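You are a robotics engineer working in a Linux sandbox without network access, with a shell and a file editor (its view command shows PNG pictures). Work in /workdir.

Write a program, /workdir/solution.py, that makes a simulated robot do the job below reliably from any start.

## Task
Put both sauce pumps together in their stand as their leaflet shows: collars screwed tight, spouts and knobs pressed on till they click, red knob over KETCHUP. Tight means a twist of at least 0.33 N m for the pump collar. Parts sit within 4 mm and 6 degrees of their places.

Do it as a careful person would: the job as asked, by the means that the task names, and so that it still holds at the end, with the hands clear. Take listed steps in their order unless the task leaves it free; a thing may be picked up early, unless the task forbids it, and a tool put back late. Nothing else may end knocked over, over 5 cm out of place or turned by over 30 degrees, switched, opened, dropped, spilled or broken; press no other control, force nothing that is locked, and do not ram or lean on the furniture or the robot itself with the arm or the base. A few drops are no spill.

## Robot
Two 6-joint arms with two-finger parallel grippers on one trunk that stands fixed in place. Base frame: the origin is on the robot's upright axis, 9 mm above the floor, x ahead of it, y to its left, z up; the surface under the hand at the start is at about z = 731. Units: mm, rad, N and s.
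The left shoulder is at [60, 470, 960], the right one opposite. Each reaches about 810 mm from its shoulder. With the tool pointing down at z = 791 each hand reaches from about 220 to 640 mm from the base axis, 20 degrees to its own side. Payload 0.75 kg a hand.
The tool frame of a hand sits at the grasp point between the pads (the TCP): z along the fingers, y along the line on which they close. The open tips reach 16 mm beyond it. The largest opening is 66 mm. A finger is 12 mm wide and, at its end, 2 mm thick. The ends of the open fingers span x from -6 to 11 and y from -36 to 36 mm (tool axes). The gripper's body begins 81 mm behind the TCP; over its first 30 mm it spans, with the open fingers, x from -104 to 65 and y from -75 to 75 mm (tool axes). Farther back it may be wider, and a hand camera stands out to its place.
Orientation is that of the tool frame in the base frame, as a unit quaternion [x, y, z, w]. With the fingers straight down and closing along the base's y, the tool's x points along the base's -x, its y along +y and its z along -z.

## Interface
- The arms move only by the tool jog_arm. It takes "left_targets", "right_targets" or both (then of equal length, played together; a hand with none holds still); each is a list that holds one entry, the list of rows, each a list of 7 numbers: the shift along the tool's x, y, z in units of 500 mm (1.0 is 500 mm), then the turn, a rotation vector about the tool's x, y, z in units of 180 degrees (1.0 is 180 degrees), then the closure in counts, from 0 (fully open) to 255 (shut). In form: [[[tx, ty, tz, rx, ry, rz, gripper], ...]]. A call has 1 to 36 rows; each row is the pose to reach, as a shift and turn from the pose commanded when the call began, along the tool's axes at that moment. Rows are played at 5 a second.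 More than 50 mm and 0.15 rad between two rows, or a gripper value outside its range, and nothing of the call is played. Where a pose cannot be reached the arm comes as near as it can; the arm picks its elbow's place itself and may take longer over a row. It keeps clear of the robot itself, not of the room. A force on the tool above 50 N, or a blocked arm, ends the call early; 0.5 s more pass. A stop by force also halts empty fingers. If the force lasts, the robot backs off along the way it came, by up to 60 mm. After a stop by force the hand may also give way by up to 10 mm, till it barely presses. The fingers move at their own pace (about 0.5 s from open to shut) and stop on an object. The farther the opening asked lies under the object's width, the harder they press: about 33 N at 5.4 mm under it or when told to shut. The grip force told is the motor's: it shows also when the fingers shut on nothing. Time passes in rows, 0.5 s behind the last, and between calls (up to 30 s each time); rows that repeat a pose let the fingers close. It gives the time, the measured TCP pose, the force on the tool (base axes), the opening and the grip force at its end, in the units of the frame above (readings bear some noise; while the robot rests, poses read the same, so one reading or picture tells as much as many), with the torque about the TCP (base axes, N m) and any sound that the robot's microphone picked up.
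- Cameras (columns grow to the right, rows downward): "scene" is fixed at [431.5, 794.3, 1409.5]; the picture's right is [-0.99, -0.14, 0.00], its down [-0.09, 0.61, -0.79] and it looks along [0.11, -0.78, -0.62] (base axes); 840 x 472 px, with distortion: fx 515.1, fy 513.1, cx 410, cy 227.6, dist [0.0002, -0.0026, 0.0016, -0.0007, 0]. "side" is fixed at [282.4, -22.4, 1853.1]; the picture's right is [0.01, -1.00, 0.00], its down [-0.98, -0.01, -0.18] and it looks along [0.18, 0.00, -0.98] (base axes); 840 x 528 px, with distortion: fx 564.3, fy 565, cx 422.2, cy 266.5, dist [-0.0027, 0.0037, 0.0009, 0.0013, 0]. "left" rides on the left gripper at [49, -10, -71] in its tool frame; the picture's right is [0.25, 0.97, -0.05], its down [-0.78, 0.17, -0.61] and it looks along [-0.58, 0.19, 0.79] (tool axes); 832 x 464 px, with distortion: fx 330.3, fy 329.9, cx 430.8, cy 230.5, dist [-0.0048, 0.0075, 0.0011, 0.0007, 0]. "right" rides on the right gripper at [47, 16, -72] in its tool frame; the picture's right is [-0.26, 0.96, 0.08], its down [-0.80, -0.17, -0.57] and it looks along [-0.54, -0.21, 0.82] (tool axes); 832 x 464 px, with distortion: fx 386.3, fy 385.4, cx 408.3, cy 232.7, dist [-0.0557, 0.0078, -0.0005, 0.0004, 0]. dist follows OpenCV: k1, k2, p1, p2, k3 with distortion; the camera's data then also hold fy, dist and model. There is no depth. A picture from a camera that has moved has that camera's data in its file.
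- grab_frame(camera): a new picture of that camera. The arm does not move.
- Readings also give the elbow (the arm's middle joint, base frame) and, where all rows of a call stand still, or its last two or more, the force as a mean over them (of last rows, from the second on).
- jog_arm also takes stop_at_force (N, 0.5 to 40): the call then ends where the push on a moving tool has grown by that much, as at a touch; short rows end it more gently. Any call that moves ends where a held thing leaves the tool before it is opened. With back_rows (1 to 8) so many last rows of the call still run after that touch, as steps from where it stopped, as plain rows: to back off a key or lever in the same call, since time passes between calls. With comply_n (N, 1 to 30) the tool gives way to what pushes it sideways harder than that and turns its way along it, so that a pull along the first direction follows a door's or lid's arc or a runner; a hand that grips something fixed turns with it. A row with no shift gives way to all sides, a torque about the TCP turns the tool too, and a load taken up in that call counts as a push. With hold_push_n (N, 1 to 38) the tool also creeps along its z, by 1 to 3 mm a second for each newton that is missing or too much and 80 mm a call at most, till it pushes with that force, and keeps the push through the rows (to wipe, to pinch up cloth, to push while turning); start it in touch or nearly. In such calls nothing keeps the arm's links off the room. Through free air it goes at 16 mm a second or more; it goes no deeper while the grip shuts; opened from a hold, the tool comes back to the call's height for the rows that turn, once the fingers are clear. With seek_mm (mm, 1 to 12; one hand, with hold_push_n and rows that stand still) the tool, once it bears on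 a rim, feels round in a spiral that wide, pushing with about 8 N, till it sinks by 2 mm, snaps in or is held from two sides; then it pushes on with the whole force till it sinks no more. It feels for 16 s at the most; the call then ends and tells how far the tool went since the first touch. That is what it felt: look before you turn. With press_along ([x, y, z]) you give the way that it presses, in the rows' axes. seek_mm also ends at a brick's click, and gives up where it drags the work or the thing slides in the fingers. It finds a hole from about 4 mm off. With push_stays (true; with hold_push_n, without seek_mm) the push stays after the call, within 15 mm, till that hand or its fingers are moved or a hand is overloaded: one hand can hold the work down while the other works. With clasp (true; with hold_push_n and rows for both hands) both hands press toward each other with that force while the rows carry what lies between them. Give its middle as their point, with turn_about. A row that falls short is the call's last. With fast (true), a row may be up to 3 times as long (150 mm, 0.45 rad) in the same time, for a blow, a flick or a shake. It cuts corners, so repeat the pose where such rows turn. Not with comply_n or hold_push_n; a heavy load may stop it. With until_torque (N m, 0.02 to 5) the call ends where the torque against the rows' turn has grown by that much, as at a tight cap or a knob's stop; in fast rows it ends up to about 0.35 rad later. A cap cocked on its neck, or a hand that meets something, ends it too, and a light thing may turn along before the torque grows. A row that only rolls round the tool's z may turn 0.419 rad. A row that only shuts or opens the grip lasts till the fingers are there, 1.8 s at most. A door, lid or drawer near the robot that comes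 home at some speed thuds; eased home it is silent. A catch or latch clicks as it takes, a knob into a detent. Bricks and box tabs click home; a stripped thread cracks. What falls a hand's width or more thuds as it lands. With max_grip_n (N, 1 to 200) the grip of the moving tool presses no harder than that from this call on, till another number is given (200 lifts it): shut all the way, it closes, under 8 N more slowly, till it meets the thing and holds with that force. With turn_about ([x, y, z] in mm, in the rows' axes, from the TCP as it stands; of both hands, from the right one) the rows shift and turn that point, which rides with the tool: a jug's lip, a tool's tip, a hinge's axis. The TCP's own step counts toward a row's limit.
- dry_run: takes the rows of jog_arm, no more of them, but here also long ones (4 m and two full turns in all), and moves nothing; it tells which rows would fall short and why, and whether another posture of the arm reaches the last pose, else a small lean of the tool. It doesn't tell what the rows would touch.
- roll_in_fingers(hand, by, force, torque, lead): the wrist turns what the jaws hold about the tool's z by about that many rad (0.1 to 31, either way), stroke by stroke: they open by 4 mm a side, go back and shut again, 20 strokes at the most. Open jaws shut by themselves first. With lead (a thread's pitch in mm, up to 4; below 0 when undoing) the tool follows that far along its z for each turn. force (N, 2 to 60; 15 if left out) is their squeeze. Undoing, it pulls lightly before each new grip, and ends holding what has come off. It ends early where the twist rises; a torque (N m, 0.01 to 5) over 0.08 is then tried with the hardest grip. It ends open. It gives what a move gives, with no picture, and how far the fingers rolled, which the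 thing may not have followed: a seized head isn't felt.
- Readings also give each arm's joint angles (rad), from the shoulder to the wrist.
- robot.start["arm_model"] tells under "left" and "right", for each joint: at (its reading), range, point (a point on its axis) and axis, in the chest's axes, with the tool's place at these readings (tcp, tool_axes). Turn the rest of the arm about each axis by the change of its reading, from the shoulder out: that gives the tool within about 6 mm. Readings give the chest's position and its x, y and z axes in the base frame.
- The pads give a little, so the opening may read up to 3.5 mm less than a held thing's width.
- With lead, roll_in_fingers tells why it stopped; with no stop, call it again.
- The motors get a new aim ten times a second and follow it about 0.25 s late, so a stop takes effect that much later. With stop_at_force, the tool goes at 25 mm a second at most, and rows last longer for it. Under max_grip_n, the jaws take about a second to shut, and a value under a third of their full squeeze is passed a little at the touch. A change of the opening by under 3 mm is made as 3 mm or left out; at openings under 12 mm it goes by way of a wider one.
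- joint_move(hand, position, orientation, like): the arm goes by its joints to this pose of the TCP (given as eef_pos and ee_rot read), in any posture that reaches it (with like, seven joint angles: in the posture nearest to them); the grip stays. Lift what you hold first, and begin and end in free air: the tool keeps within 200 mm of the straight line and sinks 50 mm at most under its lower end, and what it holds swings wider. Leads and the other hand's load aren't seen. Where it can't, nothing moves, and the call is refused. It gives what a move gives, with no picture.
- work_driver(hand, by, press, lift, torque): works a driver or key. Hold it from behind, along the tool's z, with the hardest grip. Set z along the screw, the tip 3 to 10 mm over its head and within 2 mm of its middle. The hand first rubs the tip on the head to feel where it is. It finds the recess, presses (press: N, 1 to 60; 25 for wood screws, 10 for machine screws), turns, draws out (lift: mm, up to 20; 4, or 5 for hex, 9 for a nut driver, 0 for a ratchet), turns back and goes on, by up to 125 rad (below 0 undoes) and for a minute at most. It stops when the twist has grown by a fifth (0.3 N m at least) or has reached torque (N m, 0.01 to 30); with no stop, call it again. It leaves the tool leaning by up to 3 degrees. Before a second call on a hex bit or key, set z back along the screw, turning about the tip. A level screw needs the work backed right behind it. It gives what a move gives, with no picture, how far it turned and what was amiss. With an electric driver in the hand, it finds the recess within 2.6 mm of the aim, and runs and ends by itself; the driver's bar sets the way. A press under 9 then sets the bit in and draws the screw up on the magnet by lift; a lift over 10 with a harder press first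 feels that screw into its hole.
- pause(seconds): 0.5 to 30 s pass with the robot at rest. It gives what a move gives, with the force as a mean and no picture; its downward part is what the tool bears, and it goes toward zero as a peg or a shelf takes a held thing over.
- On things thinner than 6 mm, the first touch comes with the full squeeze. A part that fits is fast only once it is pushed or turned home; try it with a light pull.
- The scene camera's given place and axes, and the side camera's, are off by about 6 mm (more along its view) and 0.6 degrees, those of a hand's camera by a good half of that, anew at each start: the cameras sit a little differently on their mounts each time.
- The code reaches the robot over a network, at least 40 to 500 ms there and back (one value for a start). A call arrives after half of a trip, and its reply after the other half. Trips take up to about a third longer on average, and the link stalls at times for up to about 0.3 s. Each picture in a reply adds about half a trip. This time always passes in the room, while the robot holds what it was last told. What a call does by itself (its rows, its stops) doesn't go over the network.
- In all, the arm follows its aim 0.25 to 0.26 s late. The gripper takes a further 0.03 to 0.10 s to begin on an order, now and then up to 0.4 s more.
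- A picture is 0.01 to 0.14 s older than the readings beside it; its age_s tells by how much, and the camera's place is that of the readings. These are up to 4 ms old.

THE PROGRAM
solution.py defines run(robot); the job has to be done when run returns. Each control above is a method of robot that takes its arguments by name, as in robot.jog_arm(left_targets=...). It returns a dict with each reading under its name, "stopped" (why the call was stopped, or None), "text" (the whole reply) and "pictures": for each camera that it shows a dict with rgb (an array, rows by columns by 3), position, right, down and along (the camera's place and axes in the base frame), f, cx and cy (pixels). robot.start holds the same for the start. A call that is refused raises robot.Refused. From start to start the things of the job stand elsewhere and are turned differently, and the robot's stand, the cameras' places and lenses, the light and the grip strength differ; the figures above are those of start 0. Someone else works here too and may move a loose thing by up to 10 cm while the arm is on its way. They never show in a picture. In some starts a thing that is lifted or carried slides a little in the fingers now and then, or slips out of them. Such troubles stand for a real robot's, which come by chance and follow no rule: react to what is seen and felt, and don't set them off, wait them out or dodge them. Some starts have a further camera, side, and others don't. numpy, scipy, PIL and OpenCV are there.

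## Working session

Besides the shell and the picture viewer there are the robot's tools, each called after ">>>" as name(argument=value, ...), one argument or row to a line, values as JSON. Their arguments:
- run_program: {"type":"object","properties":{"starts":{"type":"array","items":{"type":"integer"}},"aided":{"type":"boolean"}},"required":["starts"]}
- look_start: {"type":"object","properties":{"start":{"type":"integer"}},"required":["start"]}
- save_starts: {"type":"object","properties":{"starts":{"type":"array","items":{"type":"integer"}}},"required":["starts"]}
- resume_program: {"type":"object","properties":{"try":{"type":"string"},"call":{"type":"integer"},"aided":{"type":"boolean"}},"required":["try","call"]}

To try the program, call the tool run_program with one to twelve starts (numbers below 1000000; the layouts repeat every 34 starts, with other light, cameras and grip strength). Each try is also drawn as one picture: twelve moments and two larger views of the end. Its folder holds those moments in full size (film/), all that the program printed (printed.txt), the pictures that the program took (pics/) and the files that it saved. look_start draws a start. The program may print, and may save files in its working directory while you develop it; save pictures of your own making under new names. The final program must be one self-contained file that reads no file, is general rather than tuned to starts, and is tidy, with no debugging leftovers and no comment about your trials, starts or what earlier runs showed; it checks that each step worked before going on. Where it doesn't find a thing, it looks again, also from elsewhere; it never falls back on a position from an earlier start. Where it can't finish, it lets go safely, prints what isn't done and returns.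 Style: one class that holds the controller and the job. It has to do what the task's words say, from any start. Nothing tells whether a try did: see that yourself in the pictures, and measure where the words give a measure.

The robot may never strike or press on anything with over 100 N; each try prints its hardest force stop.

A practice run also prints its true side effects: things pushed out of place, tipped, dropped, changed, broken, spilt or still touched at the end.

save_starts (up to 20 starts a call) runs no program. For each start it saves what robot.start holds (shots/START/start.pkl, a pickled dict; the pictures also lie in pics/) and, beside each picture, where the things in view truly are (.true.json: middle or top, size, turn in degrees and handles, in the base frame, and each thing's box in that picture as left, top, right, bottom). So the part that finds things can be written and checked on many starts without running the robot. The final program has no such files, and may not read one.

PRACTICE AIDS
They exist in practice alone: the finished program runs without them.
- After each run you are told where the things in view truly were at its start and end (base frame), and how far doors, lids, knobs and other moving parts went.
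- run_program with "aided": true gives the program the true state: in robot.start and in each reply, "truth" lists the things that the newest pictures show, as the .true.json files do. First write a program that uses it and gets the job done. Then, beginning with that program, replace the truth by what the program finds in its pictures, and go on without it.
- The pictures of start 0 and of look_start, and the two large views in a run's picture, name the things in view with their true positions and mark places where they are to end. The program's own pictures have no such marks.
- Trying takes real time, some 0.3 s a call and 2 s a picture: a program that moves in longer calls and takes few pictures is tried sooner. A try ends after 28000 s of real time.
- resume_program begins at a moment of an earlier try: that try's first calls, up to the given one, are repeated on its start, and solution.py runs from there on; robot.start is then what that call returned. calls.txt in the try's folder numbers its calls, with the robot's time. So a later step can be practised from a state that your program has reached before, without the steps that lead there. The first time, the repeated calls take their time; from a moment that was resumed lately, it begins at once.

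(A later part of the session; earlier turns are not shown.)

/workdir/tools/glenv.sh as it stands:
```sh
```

```bash
cd /workdir && cat code/f_move.py
```

```text
    # ----------------------------------------------------------------------------------------------- moving

    def note_pose(self, arm, reading, q):
        arm.reading, arm.q = reading, joints(arm.shoulder, reading, q)[0] if abs(q[4]) > .05 else q

    def listen(self, reply):
        if self.wanted and any(sound in reply.get("text", "").partition("heard")[2] for sound in ("click", "snap")):
            self.wanted.clicked = True
        return reply

    def note(self, reply):
        for arm in self.arms:
            at, quaternion, angles, arm.width, arm.force, arm.moment = (np.array(reply[f"{arm.hand}_{name}"]) for name in (
                "eef_pos", "ee_rot", "joint angles", "gripper_width", "contact_force", "moment"))
            self.note_pose(arm, pose(Rotation.from_quat(quaternion).as_matrix(), at),
                           np.delete(angles, 2) * np.where([1, 0, 0, 1, 0, 1], -SIDE[arm.hand], 1))
        self.moves += 1
        self.listen(reply)

    def play(self, arm, aims, pushing=False):
        """Sets the fingers, then commands the tool through poses; those of a push may lie out of reach."""
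        rows, arm.last_opening = [arm.aim] * (1 + 2 * (arm.opening != arm.last_opening)), arm.opening
        for aim in aims:
            last, step = rows[-1], gap(rows[-1], aim)
            count = int(max(norm(step[:3]) / .14, norm(step[3:]) / 47)) + 1
            rows += [nudged(last, step * (k + 1) / count) for k in range(count)]
        while len(rows) > 1:
            steps = gap(np.eye(4), inverse(arm.aim) @ np.array(rows[1:37]))
            steps = steps[np.cumsum(norm(steps[:, :3]) > 2.9) == 0]
            targets = np.c_[steps[:, 3:] / 500, steps[:, :3] / np.pi, [round(255 - 255 * arm.opening / WIDE_OPEN)] * len(steps)]
            reply = self.robot.jog_arm(**{f"{arm.hand}_targets": [targets.tolist()]}, max_grip_n=arm.squeeze)
            self.note(reply)
            rows = rows[len(steps):]
            arm.aim = rows[0]
            falls_short = "out of reach" in reply["text"] and ": row 1 (" not in reply["text"]
            if reply["stopped"] or falls_short or norm((arm.aim - arm.reading)[:3, 3]) > 80:
                for each in self.arms:
                    each.aim, each.in_step = each.reading, False
                if pushing and not reply["stopped"]:
                    return
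                raise RuntimeError(f"the {arm.hand} arm was {reply['stopped'] or 'left short of its aim'}")

    def drive(self, arm, path, push=None):
        """Takes the joints along a path, making up for sag and friction; in touch, with a push (N) at the tips."""
        if not arm.in_step:
            self.hop(arm, arm.q)
        path = np.array(path) - self.offsets[arm.slot]
        (sag, play), steps, ways = sag_and_play(path), np.diff(np.r_[arm.q[None], path], axis=0), [np.zeros(6)]
        moving = np.abs(steps).sum(0) > LEAST_MOVE
        for step in steps:
            ways.append(np.clip(ways[-1] + 2 * step / LEAST_MOVE, -1, 1) * moving)
        aims = path - sag + ways[1:] * play + arm.trim
        if push is not None:
            aims += [np.r_[np.cross(apply(links(arm.shoulder, q)[3], TIPS), push), push] @ joint_twists(arm.shoulder, q)
                     / STIFFNESS for q, push in zip(path, np.broadcast_to(push, (len(path), 3)))]
        self.play(arm, links(arm.shoulder, np.r_[aims, aims[-1:]])[3], push is not None)
        if push is None and abs(arm.q[4]) > .15:
            free = span(links(arm.shoulder, path[-1])[3], arm.reading, 100) < 4
            arm.trim = np.clip(.85 * arm.trim + .3 * (path[-1] - arm.q) * moving * free, -.25 * DEG, .25 * DEG)

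    def reach(self, arm, T, near=None):
        return joints(arm.shoulder, T @ inverse(arm.tool.T), self.angles(arm) if near is None else near)

    def trace(self, arm, tools):
        """The joint angles that take the tool on through a row of poses."""
        path = [self.angles(arm)]
        for T in tools:
            path.append(self.reach(arm, T, path[-1])[0].clip(JOINT_LOW - .06, JOINT_HIGH + .06))
        if span(links(arm.shoulder, path[-1])[3] @ arm.tool.T, tools[-1]) > 1 + span(tools[0], tools[-1]) / 8:
            raise RuntimeError(f"the {arm.hand} arm does not reach that far")
        return path[1:]

    def glide(self, arm, T, pace=10, push=None):
        """Moves the tool in a straight line, by about so many mm a row; gives the step that is then missing."""
        here = self.pose_of(arm.tool)
        self.drive(arm, self.trace(arm, nudged(here, np.outer(eased(span(here, T) / pace), gap(here, T)))), push)
        return gap(self.pose_of(arm.tool), T)

    def close_in(self, arm, T, within=1., pace=10):
        """Glides and corrects until the tool is within so many mm of the pose; tells whether the way was free."""
        for _ in range(4):
            missing = self.glide(arm, T, pace)
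            if norm(missing * [60, 60, 60, 1, 1, .5]) < within:
                return True
            if norm(missing[3:]) > 7:
                break
        return norm(missing[3:]) < 3.5

    def wiggle(self, arm, T):
        """Presses lightly toward a pose while the tool circles, so that a part slips off a rim and into its hole."""
        angles = np.arange(18) * .8
        circle = np.c_[np.cos(angles), np.sin(angles), 0 * angles] * np.interp(angles, [0, 10, angles[-1]], [1, 3, 0])[:, None]
        self.drive(arm, self.trace(arm, shifted(T, circle)), -Z)

    def open_to(self, arm, opening):
        arm.opening = min(opening, WIDE_OPEN)
        self.play(arm, [])

    def room(self, tools, balls, obstacles, far):
        """For each solid and each tool pose, how far it stays from balls that ride with the tool, up to far."""
        groups = np.pad(balls, ((0, -len(balls) % 16), (0, 0)), "edge").reshape(-1, 16, 4).astype("f")
        centres, found = groups[..., :3].mean(1), [np.full(len(tools), far, "f")]
        reach = (norm(groups[..., :3] - centres[:, None]) + groups[..., 3]).max(1) + far
        for shape, W, size in obstacles:
            M = (inverse(W) @ tools / size).astype("f")
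            coarse = apply(M, centres).astype("f")
            for body in SOLIDS[shape]:
                i, j = np.nonzero(distance_to(body, coarse) * size < reach)
                if len(i):
                    points = groups[j, :, :3] @ M[i, :3, :3].swapaxes(1, 2) + M[i, None, :3, 3]
                    found.append(found[0].copy())
                    np.minimum.at(found[-1], i, (distance_to(body, points) * size - groups[j, :, 3]).min(1))
        return np.array(found)

    def obstacles(self, but=None):
        return [("platform", np.eye(4), 1), ("ground", self.pose_of(self.mat), self.scale)] + [
            (frame.shape, self.pose_of(frame), self.scale) for frame in self.frames
            if frame.shape in SOLIDS and frame.known and frame is not but and not (frame.parent and frame.parent.arm)]

    def clearance(self, part, poses, obstacles, far):
        """How near a part comes to some obstacles at any of some poses, up to far."""
        return self.room(poses, np.insert(part.kind.cloud * self.scale, 3, 0, axis=1), obstacles, far).min()

    def load(self, arm):
        """Balls round a hand and what it holds, in the tool's frame."""
        balls = hand_balls(max(arm.width, arm.opening))
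        if arm.held:
            balls = np.r_[balls, np.insert(apply(scaled(arm.held.T, self.scale), arm.held.kind.cloud), 3, 3, axis=1)]
        return balls

    def apart(self, arm, path, others):
        """For each posture of an arm, how far it stays from the other arm in any of its postures."""
        found = []
        for one, postures in ((arm, path), (arm.other, others)):
            balls = [(0, 0, -5, 40), (0, 40, -70, 55), (0, -40, -70, 55), (40, 0, -90, 42), (-70, 0, -120, 50),
                     (0, 0, -135, 50), (0, 0, -200, 55)]
            if one.held:
                balls.append((*apply(one.held.T, one.held.kind.shape.middle), one.held.kind.shape.radius))
            balls, (_, fore, _, tool) = np.array(balls), links(one.shoulder, np.array(postures))
            found += [np.concatenate([apply(tool, balls[:, :3]), apply(fore, np.outer([60, 150, 230], X))], 1),
                      np.r_[balls[:, 3], 55, 55, 55]]
        own, radii, theirs, their_radii = found
        return (norm(own[:, :, None, None] - theirs) - radii[:, None, None] - their_radii).min((1, 2, 3))

    def routes(self, arm, start, goal):
        """Ways from one posture to another, the plainest first."""
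        def raised(q, height):
            tool = links(arm.shoulder, q)[3][:3, 3]
            return q - np.eye(6)[1] * max(height - tool[2], 0) / max(norm(tool - arm.shoulder), 300)

        heights = links(arm.shoulder, np.array([start, goal]))[3][:, 2, 3]
        for height in heights.min() + np.array([0, 30, 60, 100, 140, 190, 250, 320]):
            yield [start, raised(start, height), raised((start + goal) / 2, height), raised(goal, height), goal]
        for number in range(60):
            via = [raised(q, height + self.random.uniform(20, 200)) + self.random.normal(0, number / 300, 6)
                   for q, height in zip((start, goal), heights)]
            between = arm.parked + self.random.random() * ((via[0] + via[1]) / 2 - arm.parked)
            yield np.clip([start, via[0], between, via[1], goal], JOINT_LOW + [0, 0, .35, 0, 0, 0], JOINT_HIGH)

    def travel(self, arm, goal, other_is_busy=False):
        """Takes an arm to a posture on a way that keeps clear of everything; the other arm makes room unless it is busy."""
        if arm.opening > arm.last_opening:
            wanted, arm.opening = arm.opening, arm.last_opening
            self.get_clear(arm, 10 + (wanted - arm.opening) / 2)
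            arm.opening = wanted
        start, balls, obstacles, best = self.angles(arm), self.load(arm), self.obstacles(), (np.inf,)
        if norm(goal - start) < .01:
            return
        for stops in self.routes(arm, start, goal):
            path = joint_line(stops, .018)
            tools = links(arm.shoulder, path)[3]
            room, way = self.room(tools, balls, obstacles, 30).min(0), np.r_[0, np.cumsum(span(tools[1:], tools[:-1], 100))]
            need = np.minimum(min(room[0], 8) - 2 + .2 * way, min(room[-1], 8) - 2 + .2 * (way[-1] - way)).clip(None, 28)
            lack = ((need - room) / (need.clip(0) + 6)).max(initial=0)
            if room.min() >= min(room[0], room[-1], 5) - 2:
                best = min(best, (way[-1] + 1500 * lack, path, room), key=lambda found: found[0])
            if not lack:
                break
        if not np.isfinite(best[0]):
            raise RuntimeError(f"the {arm.hand} arm finds no free way")
        _, path, room = best
        gaps = self.apart(arm, path, [self.angles(arm.other)])
        if gaps.min() < min(gaps[0] - 3, 15) and goal is not arm.parked:
            if other_is_busy:
                return
            self.park(arm.other)
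        changes = np.diff(path, axis=0)
        stretched_wrist = (np.abs(path[1:, 4]) < .2) & (norm(changes[:, 3:]) > .003)
        cuts = np.diff(stretched_wrist) | stretched_wrist[1:] & (norm(np.diff(changes, axis=0)) > .01)
        for leg in np.split(np.arange(len(changes)), np.flatnonzero(cuts) + 1):
            if stretched_wrist[leg[0]]:
                with contextlib.suppress(self.robot.Refused):
                    self.hop(arm, path[leg[-1] + 1] - self.offsets[arm.slot])
                    continue
            self.cruise(arm, path[leg[0]:leg[-1] + 2], room[leg[0]:leg[-1] + 2])

    def cruise(self, arm, path, room):
        """Drives along a path, slowly at its ends, with a part in hand and where there is little room."""
        tools = links(arm.shoulder, path)[3]
        steps = np.maximum(span(tools[1:], tools[:-1], 335), 200 * np.abs(np.diff(path, axis=0)).max(1)) + 1e-6
        way = np.cumsum(steps) - steps / 2
        pace = np.minimum(5 * np.sqrt(np.minimum(way, steps.sum() - way)), 5 + 1.3 * np.minimum(room[1:], room[:-1]).clip(0))
        rows = np.r_[0, np.cumsum(steps / pace.clip(None, 26 if arm.held else 50))]
        marks = np.linspace(0, rows[-1], int(rows[-1]) + 2)[1:]
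        self.drive(arm, np.transpose([np.interp(marks, rows, angles) for angles in path.T]))

    def hop(self, arm, q):
        """An absolute move by the joints: it passes a stretched wrist, and afterward the commanded pose is known exactly."""
        aim = links(arm.shoulder, q - sag_and_play(q)[0])[3]
        like = np.insert(q * np.where([1, 0, 0, 1, 0, 1], -SIDE[arm.hand], 1), 2, 0)
        self.note(self.robot.joint_move(hand=arm.hand, position=aim[:3, 3].tolist(), like=like.tolist(),
                                        orientation=Rotation.from_matrix(aim[:3, :3]).as_quat().tolist()))
        arm.aim, arm.in_step = aim, span(links(arm.shoulder, q)[3], arm.reading) < 30
        if not arm.in_step:
            raise RuntimeError(f"the {arm.hand} arm was held up")

    def park(self, arm):
        self.travel(arm, arm.parked)

    def make_room(self, arm, postures):
        if self.apart(arm, postures, [self.angles(arm.other)]).min() < 15:
            self.park(arm.other)

    def watch(self, arm, point, others=(), rise=30, nearest=170):
        """Puts an empty hand where its camera sees a point from about so many degrees above, clear of the other's postures."""
        if arm.held:
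            return False
        radial, others = np.arctan2(*(point - arm.shoulder)[1::-1]), [*others, self.angles(arm.other)]
        aside, above, distance = (grid.ravel() for grid in np.meshgrid(
            np.arange(-60, 61, 15), np.arange(15, 76, 10), nearest + np.array([0, 40, 90, 160])))
        R = tool_axes(radial + aside * DEG, (52 - above) * DEG)
        eyes = point - R @ arm.mount[:3, 2] * distance[:, None]
        postures, margin = self.reach(arm, pose(R, eyes - R @ arm.mount[:3, 3]), np.zeros(6))
        cost = np.abs(aside) / 40 + np.abs(above - rise) / 15 + distance / 60 + 99 * (margin < .03)
        arm.opening, tools = WIDE_OPEN, links(arm.shoulder, postures)[3]
        cost += 99 * (self.room(tools, self.load(arm), self.obstacles(), 30).min(0) < 28)
        cost += (99 if len(others) > 1 else 2) * (self.apart(arm, postures, others) < 18)
        ring = point + 14 * np.array([X, Y, -X, -Y, 0 * Z])
        bodies = [(MESHES[shape], scaled(W, size)) for shape, W, size in self.obstacles() if shape in MESHES]
        bodies += [(MESHES["finger"], self.pose_of(finger)) for finger in arm.other.fingers]
        for k in itertools.takewhile(lambda k: cost[k] < min(cost.min() + 9, 60), np.argsort(cost)):
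            to_camera = inverse(tools[k] @ arm.mount)
            points = apply(to_camera, ring)
            cost[k] += (cast([(shape, to_camera @ W) for shape, W in bodies], points / points[:, 2:])[0]
                        < points[:, 2] - 30).sum() + self.random.random() / 2 - 9
        if cost.min() > 50:
            return False
        self.travel(arm, postures[cost.argmin()], len(others) > 1)
        return span(tools[cost.argmin()], self.pose_of(arm.tool)) < 40
```

```bash
cd /workdir && cp -r code bak/code_042 && cat dev.json
```

```text
{"minutes":85,"patience":240}
```

>>> run_program(
  starts=[340,343,344,347,349,351,352,358,360,372,373,294],
  aided=true,
)

```text
start 340: the program ran to its end; ended at 1628 s after 911 calls; force stops 0; side effects: none; picture: runs/042_start340/film.png
truly, at the start (base frame, mm): drip pan middle [483.0, 221.0, 748.0], turned 78.0 degrees; drip grate middle [416.0, -66.0, 744.0], turned -91.0 degrees; pump barrel middle [589.0, 131.0, 786.0], turned -64.0 degrees; valve ball middle [508.0, 343.0, 748.0], turned 171.0 degrees; pump spring middle [583.0, 291.0, 765.0], turned 81.0 degrees; pump plunger middle [601.0, 234.0, 775.0], turned -122.0 degrees; sauce jar middle [683.0, 137.0, 785.0], turned 72.0 degrees; pump lid middle [676.0, 258.0, 753.0], turned -180.0 degrees; pump barrel middle [401.0, -296.0, 786.0], turned -55.0 degrees; valve ball middle [547.0, -343.0, 748.0], turned -131.0 degrees; pump spring middle [410.0, -198.0, 765.0], turned 139.0 degrees; pump plunger middle [497.0, -260.0, 775.0], turned -23.0 degrees; sauce jar middle [617.0, -224.0, 785.0], turned 69.0 degrees; pump lid middle [624.0, -354.0, 753.0], turned 3.0 degrees; pump collar middle [532.0, 147.0, 753.0],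 turned 67.0 degrees; pump spout middle [587.0, 340.0, 747.0], turned 145.0 degrees
truly, at the end (base frame, mm): drip pan middle [499.0, -25.0, 755.0], turned 82.0 degrees; drip grate middle [498.0, -26.0, 760.0], turned -98.0 degrees; pump plunger middle [610.0, 9.0, 862.0], turned -71.0 degrees; sauce jar middle [594.0, 13.0, 792.0], turned 80.0 degrees; pump lid middle [593.0, 13.0, 842.0], turned -99.0 degrees; pump plunger middle [597.0, -91.0, 863.0], turned -65.0 degrees; sauce jar middle [579.0, -89.0, 792.0], turned 80.0 degrees; pump lid middle [579.0, -89.0, 842.0], turned -101.0 degrees; pump collar middle [610.0, 10.0, 854.0], turned -173.0 degrees; pump spout middle [537.0, 21.0, 867.0], turned -98.0 degrees; red pump knob middle [609.0, 8.0, 898.0], turned -4.0 degrees; pump collar middle [596.0, -92.0, 854.0], turned 126.0 degrees; pump spout middle [523.0, -78.0, 867.0], turned -100.0 degrees; yellow pump knob middle [597.0, -91.0, 898.0], turned -95.0 degrees
Trouble: the left arm was stopped in row 6 (left hand): the held thing left the tool; the
Both pumps are put together.
calls 911 time 1628 cpu 243 seated 20

start 343: the program ran to its end; ended at 1781 s after 1014 calls; force stops 0; side effects: none; picture: runs/042_start343/film.png
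truly, at the start (base frame, mm): drip pan middle [487.0, 221.0, 753.0], turned 92.0 degrees; drip grate middle [499.0, -254.0, 754.0], turned 92.0 degrees; pump barrel middle [606.0, 141.0, 791.0], turned 146.0 degrees; valve ball middle [473.0, 346.0, 754.0], turned 27.0 degrees; pump spring middle [588.0, 275.0, 769.0], turned 140.0 degrees; pump plunger middle [411.0, 29.0, 744.0], turned -91.0 degrees; sauce jar middle [685.0, 145.0, 789.0], turned 180.0 degrees; pump lid middle [690.0, 274.0, 758.0], turned 75.0 degrees; pump barrel middle [617.0, -187.0, 791.0], turned 112.0 degrees; valve ball middle [544.0, -401.0, 754.0], turned 24.0 degrees; pump spring middle [576.0, -317.0, 769.0], turned 90.0 degrees; pump plunger middle [606.0, -268.0, 780.0], turned -9.0 degrees; sauce jar middle [700.0, -201.0, 789.0], turned 85.0 degrees; pump lid middle [710.0, -319.0, 758.0], turned 12.0 degrees; pump collar middle [548.0, 136.0, 758.0], turned -10.0 degrees; pump spout middle [597.0, 342.0, 753.0], turned 164.0 degrees
truly, at the end (base frame, mm): drip pan middle [544.0, -25.0, 760.0], turned 92.0 degrees; drip grate middle [545.0, -26.0, 765.0], turned -88.0 degrees; pump barrel middle [644.0, 29.0, 822.0], turned -151.0 degrees; valve ball middle [644.0, 29.0, 791.0], turned 92.0 degrees; pump spring middle [644.0, 29.0, 809.0], turned 68.0 degrees; pump plunger middle [644.0, 28.0, 866.0], turned 78.0 degrees; sauce jar middle [628.0, 28.0, 797.0], turned 90.0 degrees; pump lid middle [628.0, 28.0, 846.0], turned -91.0 degrees; pump barrel middle [647.0, -73.0, 822.0], turned 53.0 degrees; valve ball middle [647.0, -73.0, 791.0], turned 81.0 degrees; pump spring middle [647.0, -73.0, 809.0], turned 165.0 degrees; pump plunger middle [648.0, -74.0, 866.0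], turned -47.0 degrees; sauce jar middle [631.0, -73.0, 797.0], turned 90.0 degrees; pump lid middle [631.0, -73.0, 846.0], turned -91.0 degrees; pump collar middle [644.0, 28.0, 858.0], turned -80.0 degrees; pump spout middle [571.0, 29.0, 870.0], turned -90.0 degrees
Trouble: the lid has moved
Both pumps are put together.
calls 1013 time 1781 cpu 213 seated 20

start 344: the program ran to its end; ended at 1675 s after 959 calls; force stops 0; side effects: none; picture: runs/042_start344/film.png
truly, at the start (base frame, mm): drip pan middle [400.0, 256.0, 755.0], turned 115.0 degrees; drip grate middle [391.0, -350.0, 756.0], turned 78.0 degrees; pump barrel middle [545.0, 125.0, 793.0], turned 13.0 degrees; valve ball middle [535.0, 240.0, 756.0], turned 150.0 degrees; pump spring middle [469.0, 137.0, 772.0], turned 71.0 degrees; pump plunger middle [415.0, 112.0, 783.0], turned -51.0 degrees; sauce jar middle [625.0, 162.0, 792.0], turned -57.0 degrees; pump lid middle [625.0, 287.0, 760.0], turned 94.0 degrees; pump barrel middle [541.0, -208.0, 793.0], turned -113.0 degrees; valve ball middle [562.0, -257.0, 756.0], turned -86.0 degrees; pump spring middle [589.0, -315.0, 772.0], turned 111.0 degrees; pump plunger middle [401.0, 53.0, 783.0], turned -151.0 degrees; sauce jar middle [635.0, -250.0, 792.0], turned -108.0 degrees; pump lid middle [619.0, -418.0, 760.0], turned -15.0 degrees; pump collar middle [392.0, -73.0, 761.0], turned 145.0 degrees; pump spout middle [500.0, 325.0, 755.0], turned -145.0 degrees
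truly, at the end (base frame, mm): drip pan middle [475.0, -42.0, 762.0], turned 89.0 degrees; drip grate middle [475.0, -42.0, 767.0], turned 88.0 degrees; pump barrel middle [579.0, 8.0, 826.0], turned -33.0 degrees; valve ball middle [579.0, 8.0, 794.0], turned 70.0 degrees; pump spring middle [579.0, 8.0, 812.0], turned 112.0 degrees; pump plunger middle [580.0, 8.0, 870.0], turned -95.0 degrees; sauce jar middle [563.0, 9.0, 799.0], turned -93.0 degrees; pump lid middle [563.0, 9.0, 849.0], turned -94.0 degrees; pump barrel middle [578.0, -96.0, 826.0], turned -130.0 degrees; valve ball middle [578.0, -96.0, 794.0], turned -73.0 degrees; pump spring middle [578.0, -96.0, 812.0], turned 136.0 degrees; pump plunger middle [577.0, -95.0, 870.0], turned -160.0 degrees; sauce jar middle [561.0, -94.0, 799.0], turned -93.0 degrees; pump lid middle [561.0, -94.0, 849.0], turned -94.0 degrees; pump collar middle [580.0, 8.0, 862.0], turned 20.0 degrees; pump spout middle [506.0, 12.0, 874.0], turned -92.0 degrees
Trouble: the pan has moved
Both pumps are put together.
calls 958 time 1675 cpu 223 seated 20

start 347: the program ran to its end; ended at 1721 s after 1030 calls; force stops 0; side effects: none; picture: runs/042_start347/film.png
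truly, at the start (base frame, mm): drip pan middle [442.0, 230.0, 758.0], turned 93.0 degrees; drip grate middle [472.0, -282.0, 759.0], turned -86.0 degrees; pump barrel middle [564.0, 152.0, 796.0], turned -123.0 degrees; valve ball middle [423.0, 360.0, 759.0], turned 55.0 degrees; pump spring middle [580.0, 309.0, 775.0], turned -67.0 degrees; pump plunger middle [560.0, 213.0, 786.0], turned 54.0 degrees; sauce jar middle [652.0, 197.0, 795.0], turned -20.0 degrees; pump lid middle [655.0, 329.0, 763.0], turned 4.0 degrees; pump barrel middle [441.0, -117.0, 796.0], turned 106.0 degrees; valve ball middle [510.0, -401.0, 759.0], turned 100.0 degrees; pump spring middle [664.0, -420.0, 751.0], turned -177.0 degrees; pump plunger middle [586.0, -140.0, 786.0], turned 159.0 degrees; sauce jar middle [664.0, -181.0, 795.0], turned -50.0 degrees; pump lid middle [671.0, -313.0, 763.0], turned 18.0 degrees; pump collar middle [427.0, -19.0, 764.0], turned -16.0 degrees; pump spout middle [503.0, 363.0, 754.0], turned 59.0 degrees
truly, at the end (base frame, mm): drip pan middle [506.0, -18.0, 766.0], turned 94.0 degrees; drip grate middle [508.0, -17.0, 771.0], turned -86.0 degrees; pump barrel middle [607.0, 39.0, 828.0], turned -165.0 degrees; valve ball middle [607.0, 39.0, 797.0], turned -118.0 degrees; pump spring middle [607.0, 40.0, 815.0], turned -19.0 degrees; pump plunger middle [606.0, 40.0, 872.0], turned -9.0 degrees; sauce jar middle [590.0, 39.0, 803.0], turned -89.0 degrees; pump lid middle [589.0, 40.0, 852.0], turned -88.0 degrees; pump barrel middle [614.0, -59.0, 828.0], turned 56.0 degrees; valve ball middle [614.0, -59.0, 797.0], turned 130.0 degrees; pump spring middle [615.0, -59.0, 815.0], turned -121.0 degrees; pump plunger middle [614.0, -61.0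, 872.0], turned 107.0 degrees; sauce jar middle [597.0, -62.0, 803.0], turned -88.0 degrees; pump lid middle [598.0, -61.0, 852.0], turned -88.0 degrees; pump collar middle [606.0, 40.0, 865.0], turned 106.0 degrees; pump spout middle [533.0, 38.0, 877.0], turned -87.0 degrees
Both pumps are put together.
calls 1029 time 1721 cpu 240 seated 20

start 349: the program ran to its end; ended at 1523 s after 924 calls; force stops 0; side effects: none; picture: runs/042_start349/film.png
truly, at the start (base frame, mm): drip pan middle [428.0, 123.0, 758.0], turned 89.0 degrees; drip grate middle [390.0, -367.0, 759.0], turned -78.0 degrees; pump barrel middle [551.0, 70.0, 796.0], turned 69.0 degrees; valve ball middle [611.0, 391.0, 749.0], turned 173.0 degrees; pump spring middle [433.0, 240.0, 775.0], turned 82.0 degrees; pump plunger middle [491.0, 49.0, 786.0], turned -117.0 degrees; sauce jar middle [630.0, 41.0, 795.0], turned 172.0 degrees; pump lid middle [640.0, 168.0, 763.0], turned 76.0 degrees; pump barrel middle [396.0, -153.0, 796.0], turned -93.0 degrees; valve ball middle [405.0, -502.0, 759.0], turned 126.0 degrees; pump spring middle [510.0, -437.0, 775.0], turned 163.0 degrees; pump plunger middle [542.0, -293.0, 786.0], turned 62.0 degrees; sauce jar middle [613.0, -310.0, 795.0], turned -100.0 degrees; pump lid middle [626.0, -451.0, 763.0], turned -56.0 degrees; pump collar middle [392.0, -80.0, 764.0], turned -119.0 degrees; pump spout middle [546.0, 151.0, 758.0], turned -81.0 degrees
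truly, at the end (base frame, mm): drip pan middle [469.0, -129.0, 765.0], turned 88.0 degrees; drip grate middle [467.0, -129.0, 770.0], turned -92.0 degrees; pump barrel middle [575.0, -78.0, 828.0], turned 113.0 degrees; valve ball middle [575.0, -78.0, 797.0], turned -111.0 degrees; pump spring middle [576.0, -78.0, 814.0], turned 84.0 degrees; pump plunger middle [575.0, -78.0, 872.0], turned -123.0 degrees; sauce jar middle [557.0, -79.0, 802.0], turned 88.0 degrees; pump lid middle [558.0, -78.0, 852.0], turned -92.0 degrees; pump barrel middle [571.0, -183.0, 828.0], turned -155.0 degrees; valve ball middle [571.0, -183.0, 797.0], turned 88.0 degrees; pump spring middle [571.0, -183.0, 814.0], turned 168.0 degrees; pump plunger middle [570.0, -184.0, 872.0], turned 55.0 degrees; sauce jar middle [554.0, -183.0, 802.0], turned -94.0 degrees; pump lid middle [554.0, -183.0, 852.0], turned -95.0 degrees; pump collar middle [575.0, -79.0, 864.0], turned 124.0 degrees; pump spout middle [502.0, -77.0, 876.0], turned -92.0 degrees
Both pumps are put together.
calls 924 time 1523 cpu 219 seated 20

start 351: the program ran to its end; ended at 1983 s after 1001 calls; force stops 0; side effects: none; picture: runs/042_start351/film.png
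truly, at the start (base frame, mm): drip pan middle [364.0, 297.0, 755.0], turned -102.0 degrees; drip grate middle [400.0, -85.0, 752.0], turned 97.0 degrees; pump barrel middle [521.0, 196.0, 795.0], turned -167.0 degrees; valve ball middle [502.0, 383.0, 757.0], turned -150.0 degrees; pump spring middle [538.0, 292.0, 773.0], turned 12.0 degrees; pump plunger middle [434.0, 242.0, 784.0], turned -1.0 degrees; sauce jar middle [610.0, 193.0, 793.0], turned 76.0 degrees; pump lid middle [607.0, 330.0, 761.0], turned 97.0 degrees; pump barrel middle [467.0, -151.0, 795.0], turned 91.0 degrees; valve ball middle [413.0, -262.0, 757.0], turned 84.0 degrees; pump spring middle [562.0, -132.0, 773.0], turned -9.0 degrees; pump plunger middle [495.0, -342.0, 784.0], turned 164.0 degrees; sauce jar middle [640.0, -186.0, 793.0], turned -106.0 degrees; pump lid middle [651.0, -310.0, 761.0], turned 90.0 degrees; pump collar middle [471.0, 164.0, 762.0], turned -137.0 degrees; pump spout middle [489.0, 333.0, 756.0], turned 9.0 degrees
truly, at the end (base frame, mm): drip pan middle [472.0, -6.0, 763.0], turned -86.0 degrees; drip grate middle [473.0, -6.0, 768.0], turned 94.0 degrees; pump barrel middle [575.0, 52.0, 827.0], turned 151.0 degrees; valve ball middle [575.0, 52.0, 795.0], turned -144.0 degrees; pump spring middle [575.0, 52.0, 813.0], turned 25.0 degrees; pump plunger middle [575.0, 52.0, 872.0], turned -56.0 degrees; sauce jar middle [557.0, 52.0, 801.0], turned 94.0 degrees; pump lid middle [557.0, 52.0, 851.0], turned -88.0 degrees; pump barrel middle [582.0, -52.0, 827.0], turned 55.0 degrees; valve ball middle [582.0, -52.0, 795.0], turned 160.0 degrees; pump spring middle [582.0, -52.0, 813.0], turned -61.0 degrees; pump plunger middle [583.0, -52.0, 872.0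], turned 129.0 degrees; sauce jar middle [565.0, -52.0, 801.0], turned -87.0 degrees; pump lid middle [564.0, -53.0, 851.0], turned -88.0 degrees; pump collar middle [575.0, 53.0, 864.0], turned -21.0 degrees; pump spout middle [500.0, 49.0, 876.0], turned -86.0 degrees
Both pumps are put together.
calls 1000 time 1983 cpu 209 seated 20

start 352: the program ran to its end; ended at 1540 s after 936 calls; force stops 0; side effects: none; picture: runs/042_start352/film.png
truly, at the start (base frame, mm): drip pan middle [352.0, 342.0, 756.0], turned 110.0 degrees; drip grate middle [403.0, -324.0, 753.0], turned -84.0 degrees; pump barrel middle [458.0, 165.0, 796.0], turned -5.0 degrees; valve ball middle [463.0, 395.0, 757.0], turned -154.0 degrees; pump spring middle [464.0, -325.0, 774.0], turned 165.0 degrees; pump plunger middle [512.0, 246.0, 785.0], turned 139.0 degrees; sauce jar middle [616.0, 214.0, 795.0], turned -97.0 degrees; pump lid middle [604.0, 357.0, 762.0], turned -142.0 degrees; pump barrel middle [403.0, -149.0, 796.0], turned 67.0 degrees; valve ball middle [630.0, -24.0, 757.0], turned -154.0 degrees; pump spring middle [533.0, -327.0, 774.0], turned -124.0 degrees; pump plunger middle [470.0, 308.0, 785.0], turned 61.0 degrees; sauce jar middle [636.0, -194.0, 795.0], turned -10.0 degrees; pump lid middle [640.0, -316.0, 762.0], turned -104.0 degrees; pump collar middle [393.0, -54.0, 762.0], turned -11.0 degrees; pump spout middle [480.0, 377.0, 777.0], turned -86.0 degrees
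truly, at the end (base frame, mm): drip pan middle [455.0, 6.0, 764.0], turned 93.0 degrees; drip grate middle [455.0, 4.0, 769.0], turned -87.0 degrees; pump barrel middle [566.0, -39.0, 829.0], turned -144.0 degrees; pump spring middle [559.0, 67.0, 815.0], turned -150.0 degrees; pump plunger middle [565.0, -39.0, 875.0], turned 98.0 degrees; sauce jar middle [541.0, 67.0, 802.0], turned -87.0 degrees; pump lid middle [541.0, 67.0, 854.0], turned -88.0 degrees; pump barrel middle [559.0, 67.0, 829.0], turned 102.0 degrees; pump spring middle [566.0, -39.0, 815.0], turned -164.0 degrees; pump plunger middle [559.0, 67.0, 875.0], turned 19.0 degrees; sauce jar middle [549.0, -40.0, 802.0], turned 93.0 degrees; pump lid middle [548.0, -40.0, 854.0], turned -87.0 degrees; pump collar middle [559.0, 67.0, 867.0], turned 73.0 degrees; pump spout middle [483.0, 64.0, 879.0], turned -87.0 degrees; red pump knob middle [559.0, 67.0, 912.0], turned -25.0 degrees; pump collar middle [566.0, -39.0, 867.0], turned 132.0 degrees
Both pumps are put together.
calls 935 time 1540 cpu 240 seated 20

start 358: the program ran to its end; ended at 1499 s after 904 calls; force stops 0; side effects: none; picture: runs/042_start358/film.png
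truly, at the start (base frame, mm): drip pan middle [419.0, 215.0, 753.0], turned 90.0 degrees; drip grate middle [454.0, -286.0, 754.0], turned 93.0 degrees; pump barrel middle [405.0, 50.0, 792.0], turned 167.0 degrees; valve ball middle [557.0, 274.0, 754.0], turned -92.0 degrees; pump spring middle [580.0, -222.0, 770.0], turned 112.0 degrees; pump plunger middle [575.0, 152.0, 782.0], turned -77.0 degrees; sauce jar middle [648.0, 191.0, 791.0], turned 103.0 degrees; pump lid middle [626.0, 305.0, 758.0], turned 23.0 degrees; pump barrel middle [406.0, -46.0, 792.0], turned 161.0 degrees; valve ball middle [519.0, -269.0, 754.0], turned -118.0 degrees; pump spring middle [576.0, -410.0, 770.0], turned 117.0 degrees; pump plunger middle [531.0, 292.0, 782.0], turned -95.0 degrees; sauce jar middle [666.0, -192.0, 791.0], turned 112.0 degrees; pump lid middle [677.0, -327.0, 758.0], turned -106.0 degrees; pump collar middle [497.0, 143.0, 759.0], turned 26.0 degrees; pump spout middle [494.0, 339.0, 753.0], turned -122.0 degrees
truly, at the end (base frame, mm): drip pan middle [487.0, -26.0, 761.0], turned 93.0 degrees; drip grate middle [485.0, -25.0, 766.0], turned 93.0 degrees; pump barrel middle [592.0, 33.0, 825.0], turned 124.0 degrees; valve ball middle [592.0, 33.0, 793.0], turned -87.0 degrees; pump spring middle [592.0, 33.0, 811.0], turned 50.0 degrees; pump plunger middle [596.0, -72.0, 871.0], turned -121.0 degrees; sauce jar middle [574.0, 32.0, 799.0], turned 93.0 degrees; pump lid middle [574.0, 32.0, 850.0], turned -88.0 degrees; pump barrel middle [596.0, -72.0, 825.0], turned 122.0 degrees; valve ball middle [596.0, -72.0, 793.0], turned -41.0 degrees; pump spring middle [597.0, -72.0, 811.0], turned 69.0 degrees; pump plunger middle [593.0, 32.0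, 871.0], turned 172.0 degrees; sauce jar middle [580.0, -73.0, 799.0], turned 91.0 degrees; pump lid middle [579.0, -73.0, 850.0], turned -89.0 degrees; pump collar middle [592.0, 33.0, 863.0], turned 43.0 degrees; pump spout middle [516.0, 30.0, 875.0], turned -88.0 degrees
Both pumps are put together.
calls 904 time 1499 cpu 204 seated 20

start 360: the program ran to its end; ended at 1601 s after 907 calls; force stops 0; side effects: none; picture: runs/042_start360/film.png
truly, at the start (base frame, mm): drip pan middle [456.0, 218.0, 755.0], turned 90.0 degrees; drip grate middle [414.0, -325.0, 756.0], turned 80.0 degrees; pump barrel middle [577.0, 87.0, 794.0], turned -135.0 degrees; valve ball middle [471.0, 81.0, 756.0], turned 137.0 degrees; pump spring middle [584.0, 236.0, 772.0], turned -96.0 degrees; pump plunger middle [433.0, 42.0, 784.0], turned 57.0 degrees; sauce jar middle [655.0, 121.0, 793.0], turned 176.0 degrees; pump lid middle [683.0, 238.0, 760.0], turned -86.0 degrees; pump barrel middle [548.0, -250.0, 794.0], turned -137.0 degrees; valve ball middle [599.0, -474.0, 756.0], turned 175.0 degrees; pump spring middle [416.0, -165.0, 772.0], turned -171.0 degrees; pump plunger middle [447.0, -440.0, 784.0], turned -152.0 degrees; sauce jar middle [641.0, -275.0, 793.0], turned 62.0 degrees; pump lid middle [630.0, -392.0, 760.0], turned -103.0 degrees; pump collar middle [521.0, 94.0, 761.0], turned 67.0 degrees; pump spout middle [572.0, 282.0, 776.0], turned -95.0 degrees
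truly, at the end (base frame, mm): drip pan middle [490.0, -77.0, 763.0], turned 84.0 degrees; drip grate middle [489.0, -77.0, 768.0], turned -96.0 degrees; pump barrel middle [603.0, -32.0, 827.0], turned -134.0 degrees; valve ball middle [603.0, -32.0, 795.0], turned -29.0 degrees; pump spring middle [603.0, -31.0, 813.0], turned -155.0 degrees; pump plunger middle [601.0, -32.0, 872.0], turned 12.0 degrees; sauce jar middle [585.0, -30.0, 801.0], turned 85.0 degrees; pump lid middle [585.0, -30.0, 851.0], turned -94.0 degrees; pump barrel middle [592.0, -139.0, 827.0], turned -128.0 degrees; valve ball middle [592.0, -139.0, 795.0], turned 21.0 degrees; pump spring middle [592.0, -139.0, 813.0], turned -153.0 degrees; pump plunger middle [591.0, -138.0, 872.0], turned -80.0 degrees; sauce jar middle [574.0, -137.0, 801.0], turned 83.0 degrees; pump lid middle [574.0, -137.0, 851.0], turned -97.0 degrees; pump collar middle [602.0, -32.0, 864.0], turned -175.0 degrees; pump spout middle [527.0, -26.0, 876.0], turned -95.0 degrees
Trouble: the right arm was stopped in row 5 (right hand): the held thing left the tool; t
Both pumps are put together.
calls 903 time 1600 cpu 200 seated 20

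start 372: the program ran to its end; ended at 1526 s after 943 calls; force stops 0; side effects: none; picture: runs/042_start372/film.png
truly, at the start (base frame, mm): drip pan middle [434.0, 245.0, 750.0], turned 82.0 degrees; drip grate middle [398.0, -301.0, 751.0], turned -102.0 degrees; pump barrel middle [545.0, 153.0, 790.0], turned -85.0 degrees; valve ball middle [444.0, 375.0, 751.0], turned 41.0 degrees; pump spring middle [564.0, 300.0, 768.0], turned 175.0 degrees; pump plunger middle [559.0, 252.0, 779.0], turned -134.0 degrees; sauce jar middle [644.0, 178.0, 788.0], turned 108.0 degrees; pump lid middle [651.0, 307.0, 755.0], turned 87.0 degrees; pump barrel middle [391.0, -111.0, 790.0], turned -95.0 degrees; valve ball middle [628.0, -128.0, 751.0], turned -89.0 degrees; pump spring middle [499.0, -342.0, 768.0], turned -65.0 degrees; pump plunger middle [525.0, -287.0, 779.0], turned 52.0 degrees; sauce jar middle [629.0, -219.0, 788.0], turned -93.0 degrees; pump lid middle [600.0, -363.0, 755.0], turned -140.0 degrees; pump collar middle [483.0, 139.0, 756.0], turned 12.0 degrees; pump spout middle [512.0, 373.0, 751.0], turned -128.0 degrees
truly, at the end (base frame, mm): drip pan middle [463.0, -16.0, 758.0], turned 87.0 degrees; drip grate middle [461.0, -16.0, 763.0], turned -93.0 degrees; pump barrel middle [578.0, 30.0, 824.0], turned -125.0 degrees; valve ball middle [578.0, 30.0, 791.0], turned 6.0 degrees; pump spring middle [579.0, 30.0, 809.0], turned -144.0 degrees; pump plunger middle [579.0, 29.0, 870.0], turned 140.0 degrees; sauce jar middle [560.0, 31.0, 796.0], turned 86.0 degrees; pump lid middle [560.0, 31.0, 849.0], turned -94.0 degrees; pump barrel middle [571.0, -76.0, 824.0], turned -148.0 degrees; valve ball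 middle [571.0, -76.0, 791.0], turned -8.0 degrees; pump spring middle [570.0, -76.0, 809.0], turned -14.0 degrees; pump plunger middle [571.0, -76.0, 870.0], turned 18.0 degrees; sauce jar middle [552.0, -74.0, 796.0], turned -94.0 degrees; pump lid middle [552.0, -75.0, 849.0], turned -95.0 degrees; pump collar middle [578.0, 29.0, 862.0], turned 115.0 degrees; pump spout middle [501.0, 35.0, 874.0], turned -94.0 degrees
Trouble: the jar has moved
Trouble: the ball has moved
Both pumps are put together.
calls 943 time 1526 cpu 245 seated 20

start 373: the program ran to its end; ended at 1766 s after 891 calls; force stops 0; side effects: none; picture: runs/042_start373/film.png
truly, at the start (base frame, mm): drip pan middle [417.0, 224.0, 761.0], turned 82.0 degrees; drip grate middle [355.0, -228.0, 757.0], turned 80.0 degrees; pump barrel middle [379.0, -62.0, 800.0], turned -92.0 degrees; valve ball middle [410.0, 100.0, 762.0], turned -55.0 degrees; pump spring middle [550.0, 296.0, 778.0], turned -62.0 degrees; pump plunger middle [522.0, 189.0, 789.0], turned -153.0 degrees; sauce jar middle [609.0, 157.0, 798.0], turned 2.0 degrees; pump lid middle [627.0, 281.0, 766.0], turned -99.0 degrees; pump barrel middle [506.0, -200.0, 800.0], turned -153.0 degrees; valve ball middle [454.0, -323.0, 762.0], turned -163.0 degrees; pump spring middle [392.0, -401.0, 778.0], turned 117.0 degrees; pump plunger middle [362.0, -105.0, 789.0], turned 8.0 degrees; sauce jar middle [599.0, -237.0, 798.0], turned 99.0 degrees; pump lid middle [588.0, -363.0, 766.0], turned 133.0 degrees; pump collar middle [487.0, 127.0, 767.0], turned 20.0 degrees; pump spout middle [515.0, 350.0, 756.0], turned 18.0 degrees
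truly, at the end (base frame, mm): drip pan middle [451.0, -24.0, 768.0], turned 85.0 degrees; drip grate middle [452.0, -25.0, 773.0], turned 85.0 degrees; pump barrel middle [561.0, 19.0, 833.0], turned -112.0 degrees; valve ball middle [561.0, 19.0, 801.0], turned -56.0 degrees; pump spring middle [561.0, 19.0, 819.0], turned -40.0 degrees; pump plunger middle [560.0, 19.0, 878.0], turned -104.0 degrees; sauce jar middle [544.0, 21.0, 806.0], turned -97.0 degrees; pump lid middle [544.0, 22.0, 857.0], turned -97.0 degrees; pump barrel middle [553.0, -87.0, 833.0], turned -151.0 degrees; valve ball middle [553.0, -87.0, 801.0], turned 139.0 degrees; pump spring middle [553.0, -87.0, 819.0], turned -164.0 degrees; pump plunger middle [551.0, -87.0, 878.0], turned -10.0 degrees; sauce jar middle [535.0, -84.0, 806.0], turned 83.0 degrees; pump lid middle [535.0, -85.0, 857.0], turned -97.0 degrees; pump collar middle [561.0, 19.0, 870.0], turned 112.0 degrees; pump spout middle [486.0, 28.0, 882.0], turned -95.0 degrees
Trouble: the right arm was stopped in row 5 (right hand): the held thing left the tool; t
Both pumps are put together.
calls 890 time 1765 cpu 196 seated 20

start 294: the program ran to its end; ended at 1833 s after 1097 calls; force stops 0; side effects: none; picture: runs/042_start294/film.png
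truly, at the start (base frame, mm): drip pan middle [448.0, 210.0, 751.0], turned -93.0 degrees; drip grate middle [454.0, -288.0, 752.0], turned 91.0 degrees; pump barrel middle [422.0, 82.0, 789.0], turned 135.0 degrees; valve ball middle [560.0, 157.0, 752.0], turned 126.0 degrees; pump spring middle [490.0, 125.0, 768.0], turned -29.0 degrees; pump plunger middle [441.0, 329.0, 778.0], turned -33.0 degrees; sauce jar middle [637.0, 162.0, 787.0], turned 30.0 degrees; pump lid middle [635.0, 295.0, 756.0], turned 107.0 degrees; pump barrel middle [424.0, -133.0, 789.0], turned 122.0 degrees; valve ball middle [518.0, -326.0, 752.0], turned 151.0 degrees; pump spring middle [559.0, -166.0, 768.0], turned -28.0 degrees; pump plunger middle [551.0, -383.0, 778.0], turned 110.0 degrees; sauce jar middle [639.0, -216.0, 787.0], turned -6.0 degrees; pump lid middle [677.0, -342.0, 756.0], turned -174.0 degrees; pump collar middle [415.0, 6.0, 757.0], turned 25.0 degrees; pump spout middle [522.0, 337.0, 751.0], turned 2.0 degrees
truly, at the end (base frame, mm): drip pan middle [495.0, -39.0, 758.0], turned -89.0 degrees; drip grate middle [495.0, -38.0, 763.0], turned 90.0 degrees; pump barrel middle [599.0, 14.0, 821.0], turned 52.0 degrees; valve ball middle [599.0, 14.0, 789.0], turned -174.0 degrees; pump spring middle [599.0, 14.0, 807.0], turned 12.0 degrees; pump plunger middle [598.0, 15.0, 864.0], turned -107.0 degrees; sauce jar middle [581.0, 15.0, 795.0], turned 89.0 degrees; pump lid middle [581.0, 15.0, 844.0], turned -92.0 degrees; pump barrel middle [600.0, -88.0, 821.0], turned 153.0 degrees; valve ball middle [600.0, -88.0, 789.0], turned 69.0 degrees; pump spring middle [600.0, -88.0, 807.0], turned -64.0 degrees; pump plunger middle [601.0, -87.0,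 864.0], turned 98.0 degrees; sauce jar middle [584.0, -87.0, 795.0], turned 89.0 degrees; pump lid middle [584.0, -87.0, 844.0], turned -91.0 degrees; pump collar middle [598.0, 14.0, 856.0], turned -1.0 degrees; pump spout middle [525.0, 16.0, 868.0], turned -90.0 degrees
Both pumps are put together.
calls 1097 time 1832 cpu 238 seated 20
```

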